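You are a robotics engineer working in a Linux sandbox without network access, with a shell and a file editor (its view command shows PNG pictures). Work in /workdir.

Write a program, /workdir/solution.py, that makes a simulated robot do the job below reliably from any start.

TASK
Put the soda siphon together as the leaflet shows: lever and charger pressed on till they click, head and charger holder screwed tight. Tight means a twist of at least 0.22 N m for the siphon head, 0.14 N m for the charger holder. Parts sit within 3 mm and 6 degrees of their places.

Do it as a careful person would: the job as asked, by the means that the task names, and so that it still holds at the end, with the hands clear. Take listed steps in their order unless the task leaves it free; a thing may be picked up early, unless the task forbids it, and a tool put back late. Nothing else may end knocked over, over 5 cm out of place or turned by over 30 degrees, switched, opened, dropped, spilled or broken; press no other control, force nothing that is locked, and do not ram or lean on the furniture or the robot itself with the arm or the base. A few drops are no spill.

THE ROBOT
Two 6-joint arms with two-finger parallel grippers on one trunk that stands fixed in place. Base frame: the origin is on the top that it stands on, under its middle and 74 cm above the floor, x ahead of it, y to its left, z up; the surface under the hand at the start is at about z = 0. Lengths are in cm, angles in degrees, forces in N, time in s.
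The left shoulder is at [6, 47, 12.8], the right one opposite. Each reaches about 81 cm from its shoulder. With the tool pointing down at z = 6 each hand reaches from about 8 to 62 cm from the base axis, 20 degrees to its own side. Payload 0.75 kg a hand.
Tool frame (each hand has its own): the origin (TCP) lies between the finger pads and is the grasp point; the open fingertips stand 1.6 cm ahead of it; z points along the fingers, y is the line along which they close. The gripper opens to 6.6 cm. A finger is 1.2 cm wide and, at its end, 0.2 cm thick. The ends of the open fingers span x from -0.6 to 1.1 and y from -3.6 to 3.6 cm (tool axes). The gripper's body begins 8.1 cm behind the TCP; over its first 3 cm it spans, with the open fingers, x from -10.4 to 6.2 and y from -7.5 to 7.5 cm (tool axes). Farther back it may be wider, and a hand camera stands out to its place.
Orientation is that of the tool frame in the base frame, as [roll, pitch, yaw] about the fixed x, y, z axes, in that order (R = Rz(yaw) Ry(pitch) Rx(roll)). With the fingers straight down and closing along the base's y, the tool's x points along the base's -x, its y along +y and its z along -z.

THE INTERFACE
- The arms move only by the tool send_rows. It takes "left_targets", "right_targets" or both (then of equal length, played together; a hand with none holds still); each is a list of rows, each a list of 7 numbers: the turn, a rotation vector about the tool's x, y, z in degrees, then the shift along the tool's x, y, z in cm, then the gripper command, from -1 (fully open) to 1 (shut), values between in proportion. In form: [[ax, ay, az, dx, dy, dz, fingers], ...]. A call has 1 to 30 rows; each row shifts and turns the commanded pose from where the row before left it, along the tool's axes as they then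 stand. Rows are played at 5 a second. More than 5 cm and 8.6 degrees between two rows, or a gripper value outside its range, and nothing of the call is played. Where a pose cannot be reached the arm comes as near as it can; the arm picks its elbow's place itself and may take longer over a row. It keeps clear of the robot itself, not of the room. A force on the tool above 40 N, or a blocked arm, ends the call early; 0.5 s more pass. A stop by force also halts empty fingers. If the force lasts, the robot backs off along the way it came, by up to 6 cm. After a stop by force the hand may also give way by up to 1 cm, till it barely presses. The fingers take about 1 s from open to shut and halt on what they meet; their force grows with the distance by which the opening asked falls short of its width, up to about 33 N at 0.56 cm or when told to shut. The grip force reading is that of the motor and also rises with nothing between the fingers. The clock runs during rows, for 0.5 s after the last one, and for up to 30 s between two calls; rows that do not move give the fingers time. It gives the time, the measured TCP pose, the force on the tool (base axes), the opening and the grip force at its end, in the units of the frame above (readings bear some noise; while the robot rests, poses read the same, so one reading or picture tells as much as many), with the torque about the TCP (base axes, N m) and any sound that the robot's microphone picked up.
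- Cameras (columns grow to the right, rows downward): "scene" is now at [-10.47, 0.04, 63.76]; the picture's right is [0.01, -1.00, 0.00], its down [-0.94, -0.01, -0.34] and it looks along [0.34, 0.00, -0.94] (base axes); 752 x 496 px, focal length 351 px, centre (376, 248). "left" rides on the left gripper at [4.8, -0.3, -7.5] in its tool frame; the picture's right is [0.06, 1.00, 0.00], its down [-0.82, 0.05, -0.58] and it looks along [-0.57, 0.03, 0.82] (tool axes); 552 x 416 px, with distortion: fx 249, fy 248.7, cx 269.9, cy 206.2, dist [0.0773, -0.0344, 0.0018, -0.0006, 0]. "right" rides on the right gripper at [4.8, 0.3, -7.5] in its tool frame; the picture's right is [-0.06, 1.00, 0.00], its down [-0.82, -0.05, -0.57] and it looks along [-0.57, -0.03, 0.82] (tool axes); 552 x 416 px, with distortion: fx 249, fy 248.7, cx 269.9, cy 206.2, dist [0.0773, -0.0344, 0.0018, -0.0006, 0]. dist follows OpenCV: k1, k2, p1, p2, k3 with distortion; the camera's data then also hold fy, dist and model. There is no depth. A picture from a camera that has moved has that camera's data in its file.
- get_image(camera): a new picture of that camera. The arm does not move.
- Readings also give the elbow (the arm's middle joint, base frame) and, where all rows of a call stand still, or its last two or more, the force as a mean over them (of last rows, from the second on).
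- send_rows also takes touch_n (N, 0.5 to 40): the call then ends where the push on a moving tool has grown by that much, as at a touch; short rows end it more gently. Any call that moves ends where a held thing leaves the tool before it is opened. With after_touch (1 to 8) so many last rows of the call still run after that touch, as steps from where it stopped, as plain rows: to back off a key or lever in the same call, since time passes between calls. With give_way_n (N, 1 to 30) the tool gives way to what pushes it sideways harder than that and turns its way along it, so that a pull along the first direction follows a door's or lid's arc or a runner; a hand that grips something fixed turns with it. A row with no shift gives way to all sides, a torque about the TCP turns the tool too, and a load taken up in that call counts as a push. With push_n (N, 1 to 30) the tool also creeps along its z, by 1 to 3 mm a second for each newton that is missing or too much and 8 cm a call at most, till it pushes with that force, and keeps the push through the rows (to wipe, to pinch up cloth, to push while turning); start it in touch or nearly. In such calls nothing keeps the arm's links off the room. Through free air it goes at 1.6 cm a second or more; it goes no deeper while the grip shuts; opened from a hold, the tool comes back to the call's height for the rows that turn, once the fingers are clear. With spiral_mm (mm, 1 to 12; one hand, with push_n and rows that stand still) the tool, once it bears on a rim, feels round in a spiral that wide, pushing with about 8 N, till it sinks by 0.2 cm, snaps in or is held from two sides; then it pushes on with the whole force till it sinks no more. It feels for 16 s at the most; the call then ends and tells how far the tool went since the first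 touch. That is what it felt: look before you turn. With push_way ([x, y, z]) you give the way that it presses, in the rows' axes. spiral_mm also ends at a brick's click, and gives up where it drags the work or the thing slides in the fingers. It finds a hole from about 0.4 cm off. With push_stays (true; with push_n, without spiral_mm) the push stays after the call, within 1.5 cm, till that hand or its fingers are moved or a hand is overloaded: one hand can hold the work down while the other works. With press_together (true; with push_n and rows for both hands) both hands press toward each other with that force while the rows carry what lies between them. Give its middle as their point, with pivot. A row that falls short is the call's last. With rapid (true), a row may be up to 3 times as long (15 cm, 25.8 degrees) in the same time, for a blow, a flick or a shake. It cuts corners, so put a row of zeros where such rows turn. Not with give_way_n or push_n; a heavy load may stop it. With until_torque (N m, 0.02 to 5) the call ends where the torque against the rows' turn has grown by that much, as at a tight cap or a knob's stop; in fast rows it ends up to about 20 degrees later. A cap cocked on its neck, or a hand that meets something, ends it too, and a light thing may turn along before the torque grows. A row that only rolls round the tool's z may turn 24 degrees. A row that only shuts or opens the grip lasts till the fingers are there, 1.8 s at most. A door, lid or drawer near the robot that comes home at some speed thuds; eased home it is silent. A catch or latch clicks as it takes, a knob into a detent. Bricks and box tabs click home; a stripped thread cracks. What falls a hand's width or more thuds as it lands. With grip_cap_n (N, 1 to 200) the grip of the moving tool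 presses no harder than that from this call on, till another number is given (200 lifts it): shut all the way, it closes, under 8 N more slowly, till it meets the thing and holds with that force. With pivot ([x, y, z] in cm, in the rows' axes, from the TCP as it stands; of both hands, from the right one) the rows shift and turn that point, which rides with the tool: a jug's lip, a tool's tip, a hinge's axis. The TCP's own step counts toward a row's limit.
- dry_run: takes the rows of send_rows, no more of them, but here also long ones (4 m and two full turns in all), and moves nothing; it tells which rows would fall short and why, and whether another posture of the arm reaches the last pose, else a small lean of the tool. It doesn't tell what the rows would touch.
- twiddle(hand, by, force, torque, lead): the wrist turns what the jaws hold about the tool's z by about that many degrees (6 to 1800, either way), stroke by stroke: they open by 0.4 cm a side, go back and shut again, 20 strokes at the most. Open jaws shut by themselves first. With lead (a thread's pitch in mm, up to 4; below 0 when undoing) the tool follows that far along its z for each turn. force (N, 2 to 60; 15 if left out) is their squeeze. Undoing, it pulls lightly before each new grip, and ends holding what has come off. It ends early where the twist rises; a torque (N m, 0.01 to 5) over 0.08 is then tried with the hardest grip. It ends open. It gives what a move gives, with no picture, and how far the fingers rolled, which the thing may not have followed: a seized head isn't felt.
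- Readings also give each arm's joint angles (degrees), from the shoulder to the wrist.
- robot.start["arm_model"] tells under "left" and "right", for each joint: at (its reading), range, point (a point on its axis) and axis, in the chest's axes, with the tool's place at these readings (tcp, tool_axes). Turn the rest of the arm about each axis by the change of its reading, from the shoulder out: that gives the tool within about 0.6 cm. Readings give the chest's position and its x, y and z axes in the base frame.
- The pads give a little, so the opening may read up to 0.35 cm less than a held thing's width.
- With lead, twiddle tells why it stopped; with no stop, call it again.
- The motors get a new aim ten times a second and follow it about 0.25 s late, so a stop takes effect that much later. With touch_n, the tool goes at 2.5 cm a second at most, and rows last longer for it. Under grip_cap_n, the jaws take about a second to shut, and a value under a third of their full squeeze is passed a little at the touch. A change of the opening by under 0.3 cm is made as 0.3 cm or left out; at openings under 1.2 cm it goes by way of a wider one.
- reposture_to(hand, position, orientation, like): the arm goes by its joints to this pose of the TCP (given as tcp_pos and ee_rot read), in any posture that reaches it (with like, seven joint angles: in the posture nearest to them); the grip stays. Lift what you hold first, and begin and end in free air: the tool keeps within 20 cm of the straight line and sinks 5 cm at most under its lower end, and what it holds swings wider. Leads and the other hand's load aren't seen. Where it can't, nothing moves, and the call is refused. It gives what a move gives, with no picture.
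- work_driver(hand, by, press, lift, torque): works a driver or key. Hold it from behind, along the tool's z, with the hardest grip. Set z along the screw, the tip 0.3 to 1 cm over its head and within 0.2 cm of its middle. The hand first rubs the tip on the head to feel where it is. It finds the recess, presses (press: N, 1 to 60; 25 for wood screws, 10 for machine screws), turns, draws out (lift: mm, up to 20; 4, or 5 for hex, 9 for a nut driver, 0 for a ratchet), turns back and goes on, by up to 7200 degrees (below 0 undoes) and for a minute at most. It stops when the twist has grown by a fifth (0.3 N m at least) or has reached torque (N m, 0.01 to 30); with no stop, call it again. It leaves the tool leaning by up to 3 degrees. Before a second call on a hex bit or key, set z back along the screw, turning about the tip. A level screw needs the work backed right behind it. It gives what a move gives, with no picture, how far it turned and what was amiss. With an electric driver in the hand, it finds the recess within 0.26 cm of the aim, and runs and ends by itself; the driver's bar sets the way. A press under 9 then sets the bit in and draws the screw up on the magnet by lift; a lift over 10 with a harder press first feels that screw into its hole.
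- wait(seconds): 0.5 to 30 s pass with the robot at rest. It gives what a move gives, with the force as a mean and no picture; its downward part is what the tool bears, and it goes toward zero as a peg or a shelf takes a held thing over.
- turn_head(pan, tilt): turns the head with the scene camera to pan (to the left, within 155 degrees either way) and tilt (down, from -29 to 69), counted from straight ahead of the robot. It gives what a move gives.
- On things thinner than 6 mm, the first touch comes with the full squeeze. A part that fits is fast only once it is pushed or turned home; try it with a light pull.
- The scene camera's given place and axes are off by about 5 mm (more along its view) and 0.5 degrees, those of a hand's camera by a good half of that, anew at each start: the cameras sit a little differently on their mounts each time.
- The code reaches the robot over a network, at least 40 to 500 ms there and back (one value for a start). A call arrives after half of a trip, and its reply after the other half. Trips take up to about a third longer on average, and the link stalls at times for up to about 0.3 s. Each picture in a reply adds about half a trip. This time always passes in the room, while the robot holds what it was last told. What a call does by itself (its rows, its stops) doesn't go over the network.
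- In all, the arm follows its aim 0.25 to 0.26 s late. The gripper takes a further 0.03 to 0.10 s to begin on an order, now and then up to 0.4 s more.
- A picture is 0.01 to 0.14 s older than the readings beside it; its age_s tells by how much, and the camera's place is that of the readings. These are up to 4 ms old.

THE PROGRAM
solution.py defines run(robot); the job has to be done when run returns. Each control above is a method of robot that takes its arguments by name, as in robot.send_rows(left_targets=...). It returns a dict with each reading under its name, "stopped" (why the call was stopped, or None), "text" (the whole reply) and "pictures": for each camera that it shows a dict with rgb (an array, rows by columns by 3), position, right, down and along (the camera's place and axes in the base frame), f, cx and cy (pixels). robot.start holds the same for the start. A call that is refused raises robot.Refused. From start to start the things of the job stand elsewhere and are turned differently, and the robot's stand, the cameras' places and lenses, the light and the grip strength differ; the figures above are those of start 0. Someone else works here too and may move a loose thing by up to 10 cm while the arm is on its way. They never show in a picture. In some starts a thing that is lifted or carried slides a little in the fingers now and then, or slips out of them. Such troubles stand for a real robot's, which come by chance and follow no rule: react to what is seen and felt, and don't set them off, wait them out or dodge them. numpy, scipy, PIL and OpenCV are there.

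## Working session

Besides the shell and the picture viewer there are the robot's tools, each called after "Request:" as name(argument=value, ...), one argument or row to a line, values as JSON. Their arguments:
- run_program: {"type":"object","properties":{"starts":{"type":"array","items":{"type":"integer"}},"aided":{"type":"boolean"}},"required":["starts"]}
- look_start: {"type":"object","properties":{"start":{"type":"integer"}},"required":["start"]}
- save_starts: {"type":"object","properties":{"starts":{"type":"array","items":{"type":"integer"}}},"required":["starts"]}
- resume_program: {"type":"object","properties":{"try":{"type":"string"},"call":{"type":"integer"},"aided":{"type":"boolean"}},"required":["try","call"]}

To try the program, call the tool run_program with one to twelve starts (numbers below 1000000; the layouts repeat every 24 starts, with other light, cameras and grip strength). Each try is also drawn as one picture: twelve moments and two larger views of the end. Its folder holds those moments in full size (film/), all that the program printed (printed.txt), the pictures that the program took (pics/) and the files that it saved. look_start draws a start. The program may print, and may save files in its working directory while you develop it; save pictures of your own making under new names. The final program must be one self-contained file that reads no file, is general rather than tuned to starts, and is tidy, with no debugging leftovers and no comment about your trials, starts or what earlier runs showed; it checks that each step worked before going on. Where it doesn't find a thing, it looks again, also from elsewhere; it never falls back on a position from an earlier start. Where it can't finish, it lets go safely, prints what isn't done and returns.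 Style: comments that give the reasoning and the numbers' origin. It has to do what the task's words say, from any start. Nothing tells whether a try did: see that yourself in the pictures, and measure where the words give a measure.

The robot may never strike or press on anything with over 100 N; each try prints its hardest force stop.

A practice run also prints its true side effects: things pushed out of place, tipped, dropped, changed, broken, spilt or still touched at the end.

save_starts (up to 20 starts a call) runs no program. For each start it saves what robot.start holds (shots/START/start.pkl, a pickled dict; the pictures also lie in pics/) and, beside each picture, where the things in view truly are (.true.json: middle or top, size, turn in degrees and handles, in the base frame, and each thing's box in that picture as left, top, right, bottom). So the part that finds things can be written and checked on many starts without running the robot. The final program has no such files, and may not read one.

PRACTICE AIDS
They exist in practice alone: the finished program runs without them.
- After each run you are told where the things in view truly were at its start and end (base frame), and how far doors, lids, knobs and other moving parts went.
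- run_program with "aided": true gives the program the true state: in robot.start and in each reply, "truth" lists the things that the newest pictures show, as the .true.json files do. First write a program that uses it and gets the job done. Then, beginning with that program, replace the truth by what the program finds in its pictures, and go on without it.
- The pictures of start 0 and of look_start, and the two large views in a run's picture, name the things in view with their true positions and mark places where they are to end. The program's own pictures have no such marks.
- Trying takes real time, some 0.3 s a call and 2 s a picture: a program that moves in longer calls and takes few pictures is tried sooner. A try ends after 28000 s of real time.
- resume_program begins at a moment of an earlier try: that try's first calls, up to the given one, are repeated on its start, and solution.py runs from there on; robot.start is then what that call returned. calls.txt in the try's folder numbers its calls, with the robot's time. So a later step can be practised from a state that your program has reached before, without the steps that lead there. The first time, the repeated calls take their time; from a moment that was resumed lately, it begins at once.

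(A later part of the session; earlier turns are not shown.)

View /workdir/view/pics277.png

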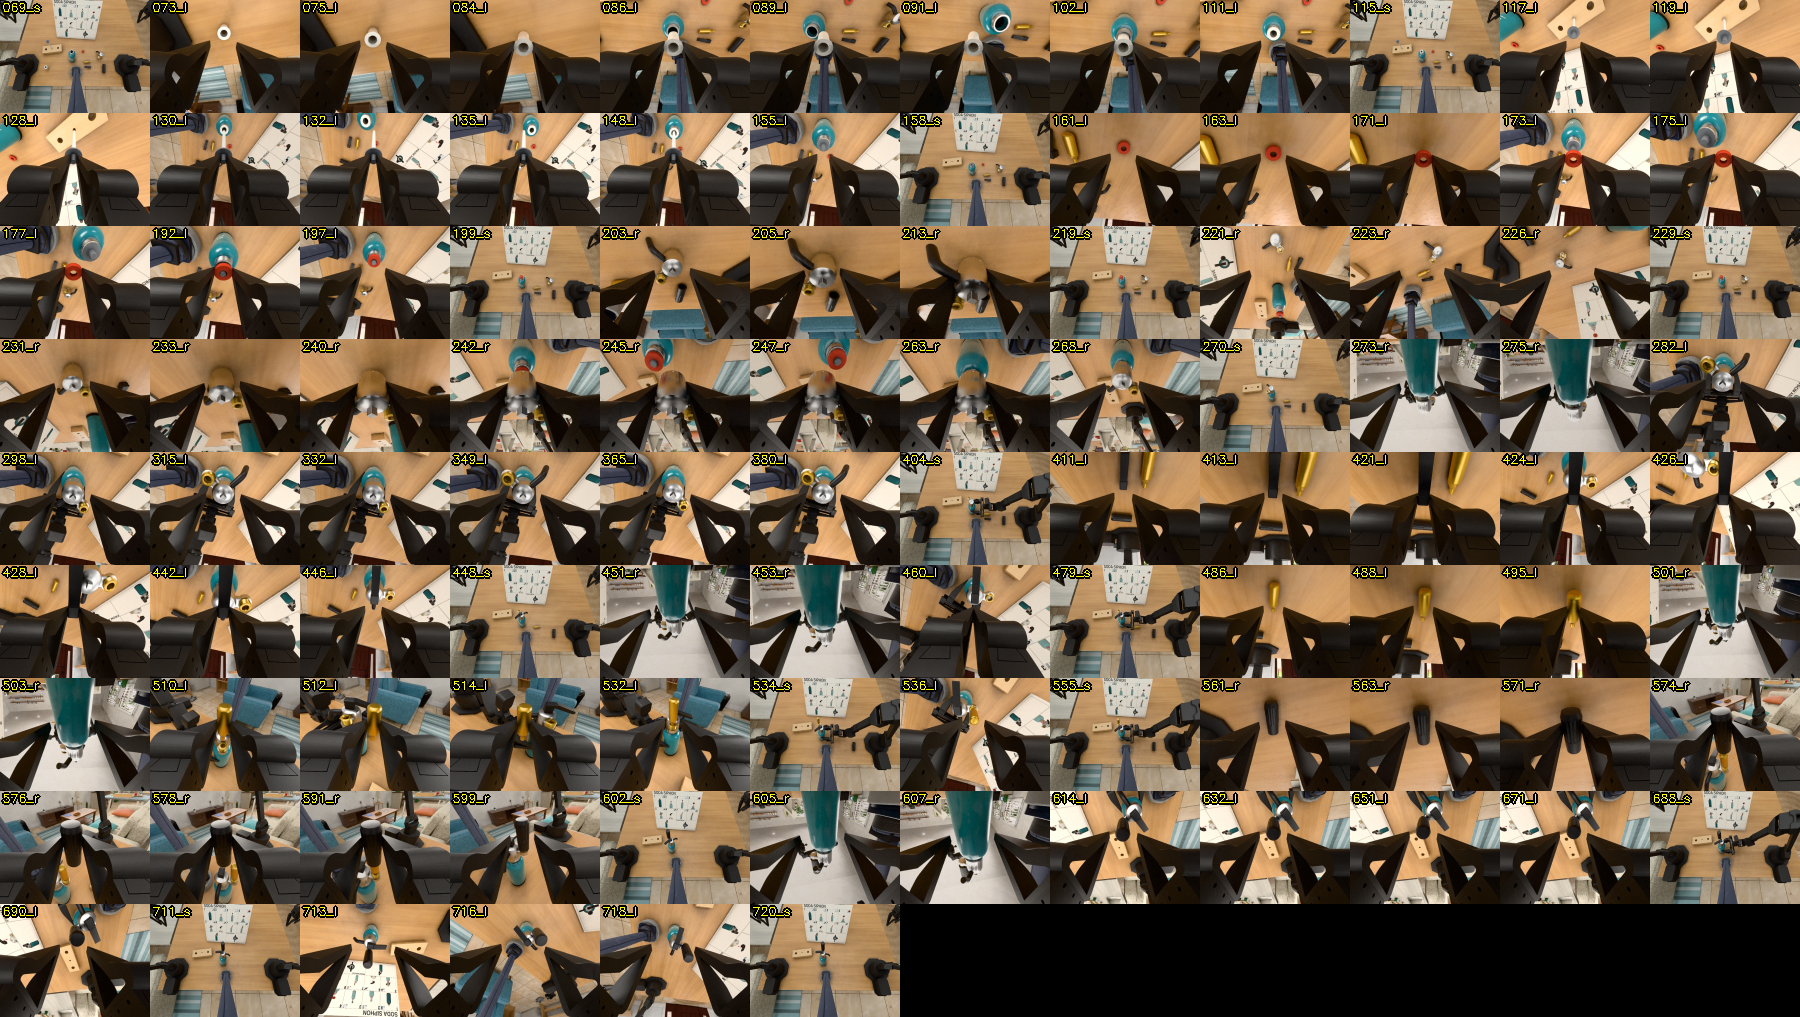

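View /workdir/view/pics276.png

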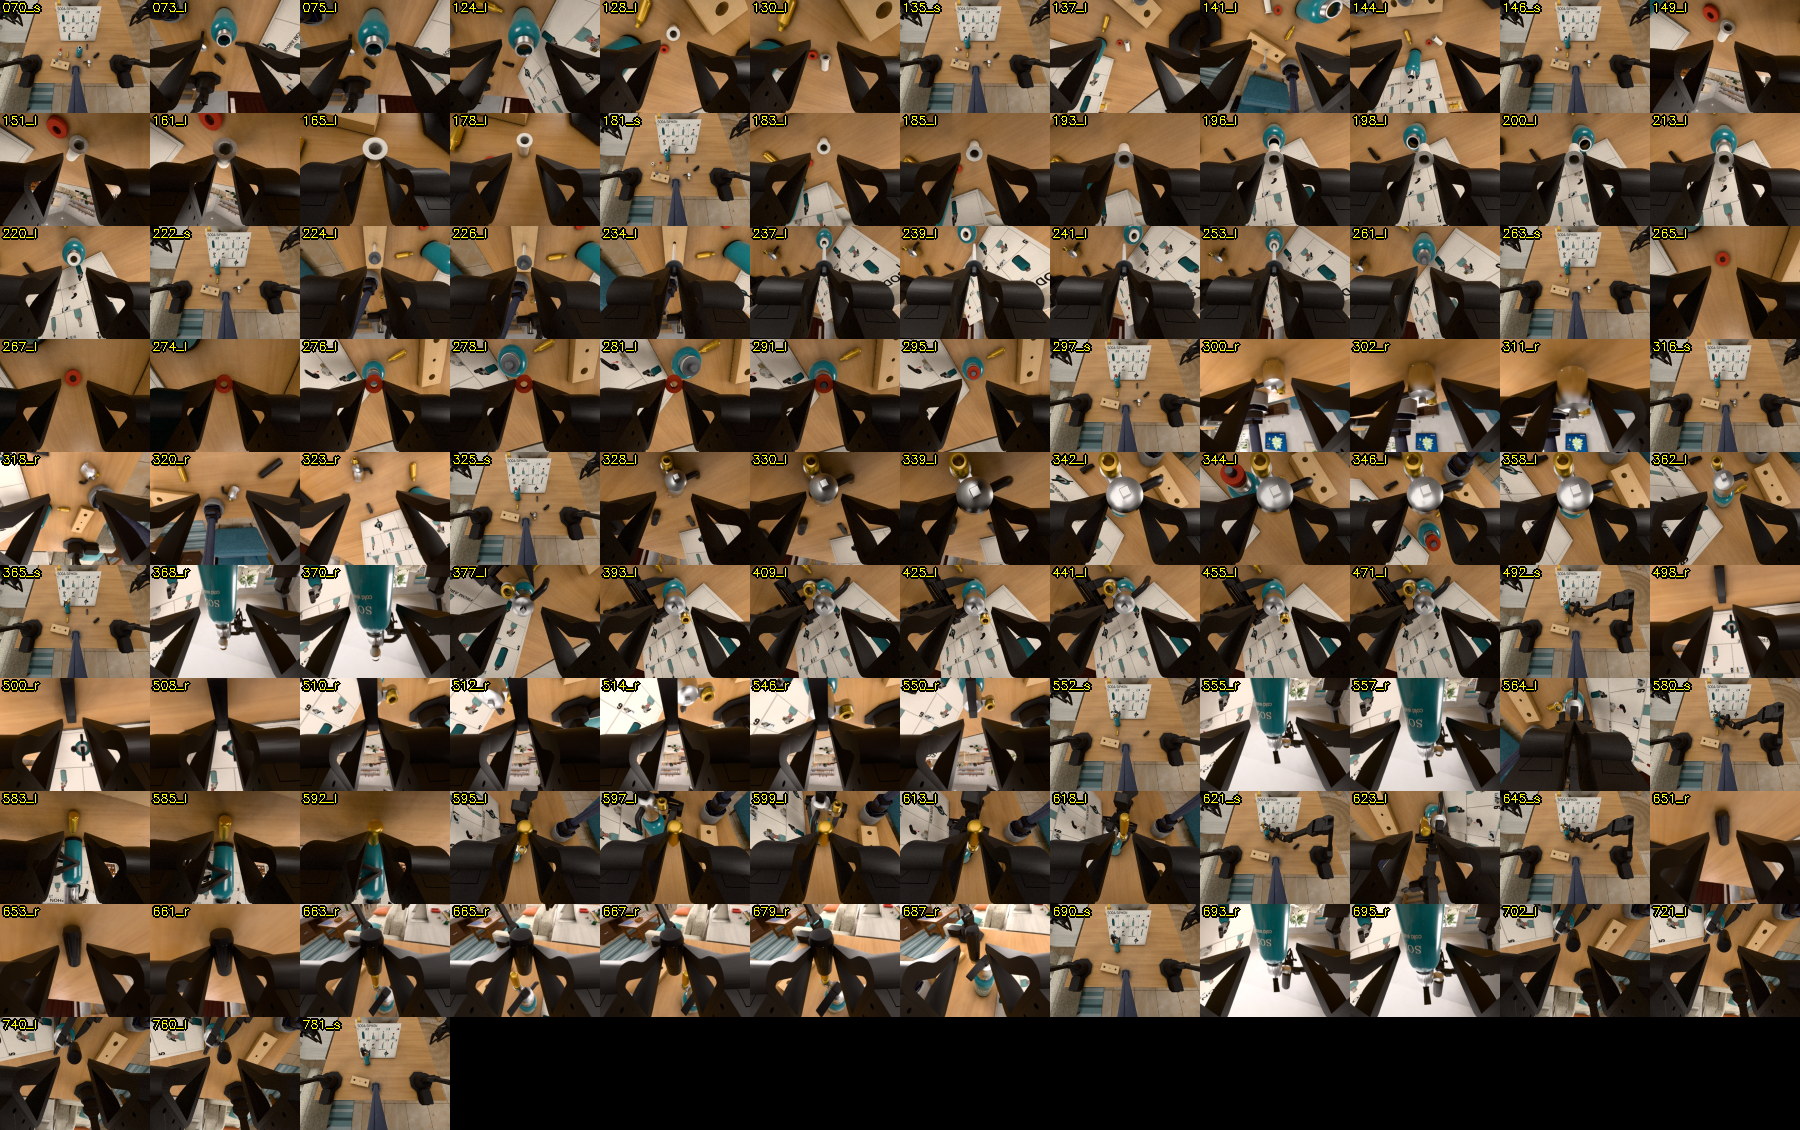

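View /workdir/view/pics269.png

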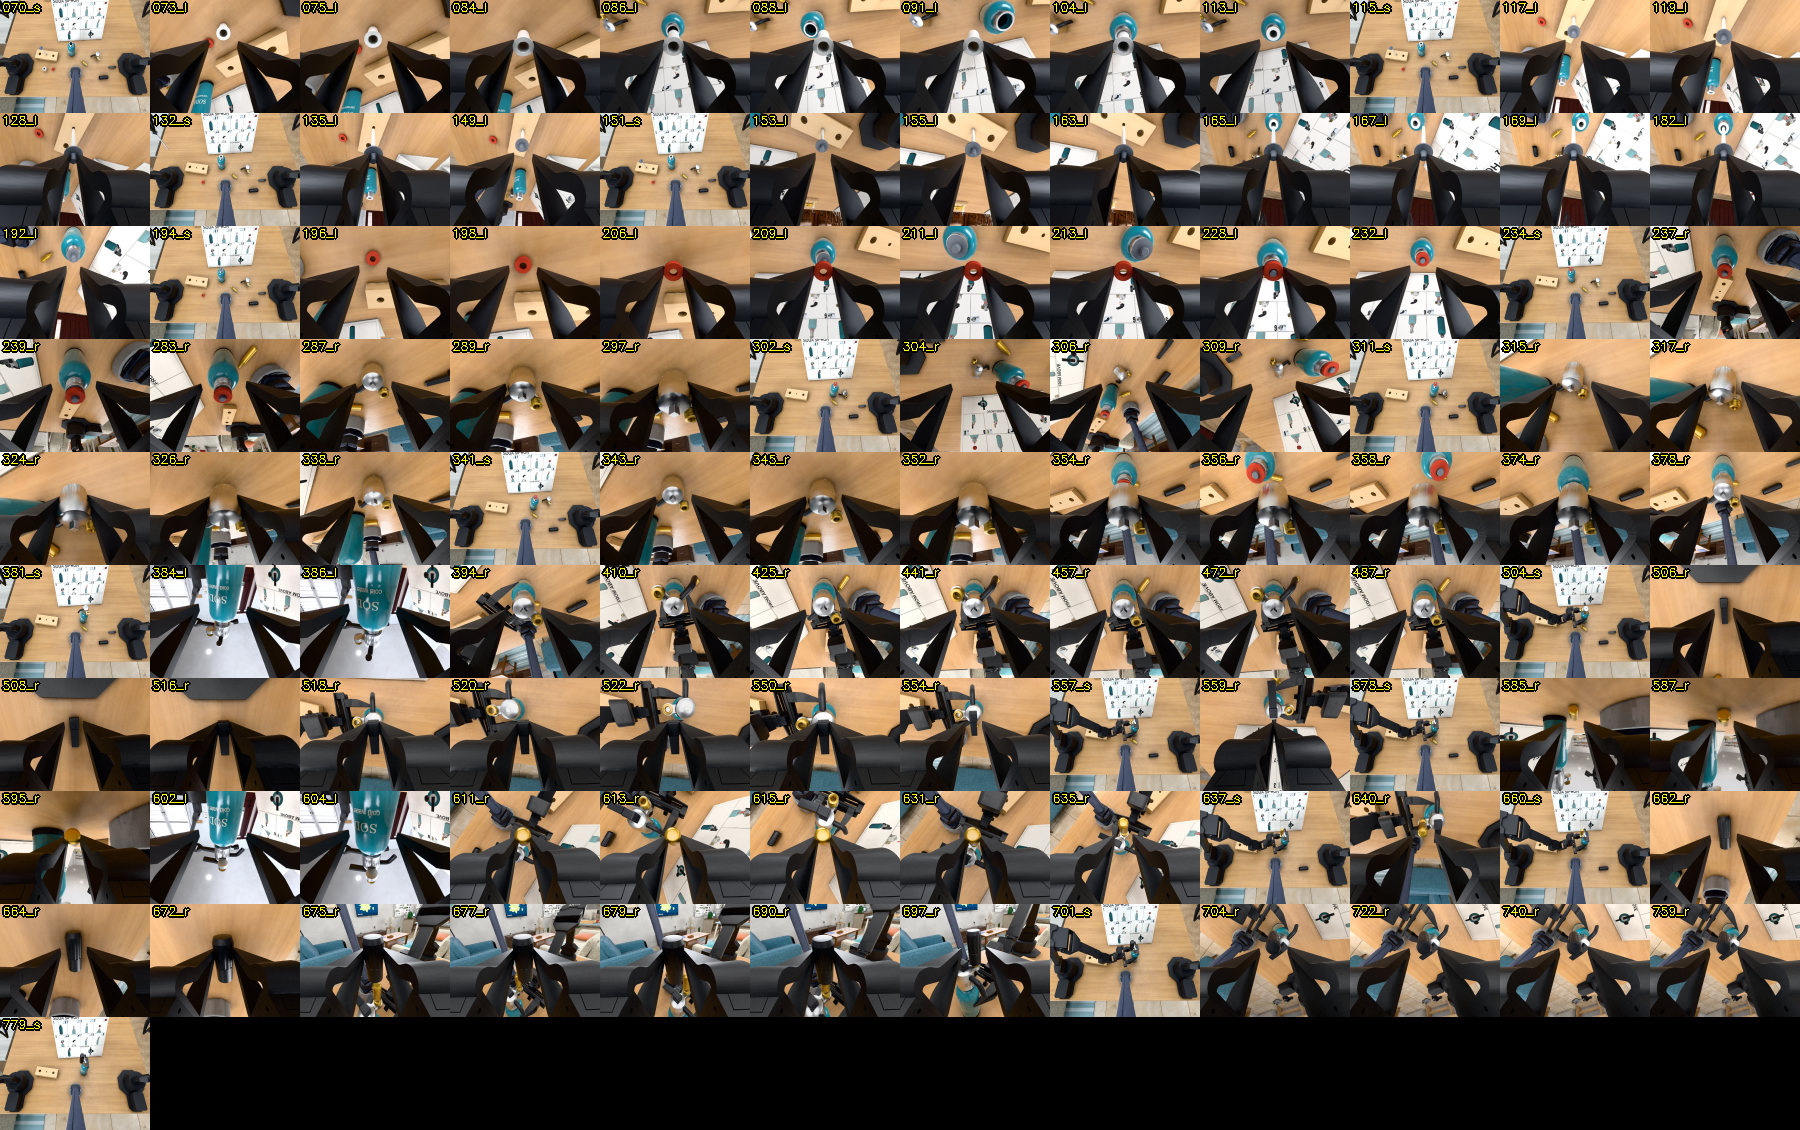

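```bash
cd /workdir; sed -n 1,32p solution.py; echo ...; grep -n -i -E "(#|\"\"\").*(\btrials?\b|\bruns\b|earlier|practice|debug|todo|start [0-9]|starts\b|layout|truth|simul)" solution.py; echo "-- io:"; grep -n -E "open\(|imread|imwrite|pickle|np\.load|np\.save|truth|print\(" solution.py; python3 -m py_compile solution.py && echo compiles; cmp solution.py runs/082_start266/solution.py && echo "same as tried"; tail -12 solution.py
```

```text
"""Put a soda siphon together with two soft arms.

The leaflet's order is: neck tube, dip tube and gasket into the bottle, head screwed on, lever pressed on, charger
pressed into its socket, holder screwed over it. The fits leave about a millimetre of play, while the arms' readings are
off by several. So the program
  1. looks the table over, and calibrates arms and cameras from those pictures;
  2. finds each part by fitting its outline to the pictures, again just before it is taken, and once more in the fingers;
  3. measures part and seat in the same pictures, lowers the part by feel, and looks whether it sits;
  4. holds the bottle with one hand while the other screws until the twist is reached or presses until it hears the snap.
A step that fails raises a Setback. The hands then get clear, whatever has moved is looked for, and the step is tried again.
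"""
import copy
import re
from collections import namedtuple

import cv2
import numpy as np
from scipy.sparse.csgraph import dijkstra
from scipy.spatial import ConvexHull
from scipy.spatial.transform import Rotation

# ---------------------------------------------------------------- geometry
# Lengths are in cm and angles in degrees; a pose is a 4 x 4 matrix.

X, Y, Z = np.eye(3)
SIDE = {"left": 1, "right": -1}
OTHER = {"left": "right", "right": "left"}
inv = np.linalg.inv
norm = np.linalg.norm


def unit(v):
...
148:    """A skin of revolution; the profile (radius, height) runs from the bottom outward, up, and inward."""
333:# The controller stalls an arm that, by its readings, would enter this larger shell by 0 to 1 cm (mapped with dry runs).
971:    for scale in (1, 0.3):  # first by trial, since the nearest edge need not be the right one
2184:BITE = 0.2   # N m; a thread that runs free reads up to 0.14
2228:        """Turn the held part clockwise by up to room: briskly while it runs free, in small steps once it bites. twists
-- io:
2356:                print("Setback:", setback)
2365:                print("Setback:", trouble)
2367:        print("Not done: " + ", ".join(left) if left else "The siphon is put together.")
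2376:        print("Giving up:", repr(trouble))
compiles
same as tried
        left = [f"{action.__name__} the {name}" for action, name in self.steps_left()]
        print("Not done: " + ", ".join(left) if left else "The siphon is put together.")


def run(robot):
    job = Job(robot)
    try:
        job.survey()
        job.assemble()
    except Exception as trouble:   # whatever it is, the hands still have to be freed
        print("Giving up:", repr(trouble))
    job.finish()
```

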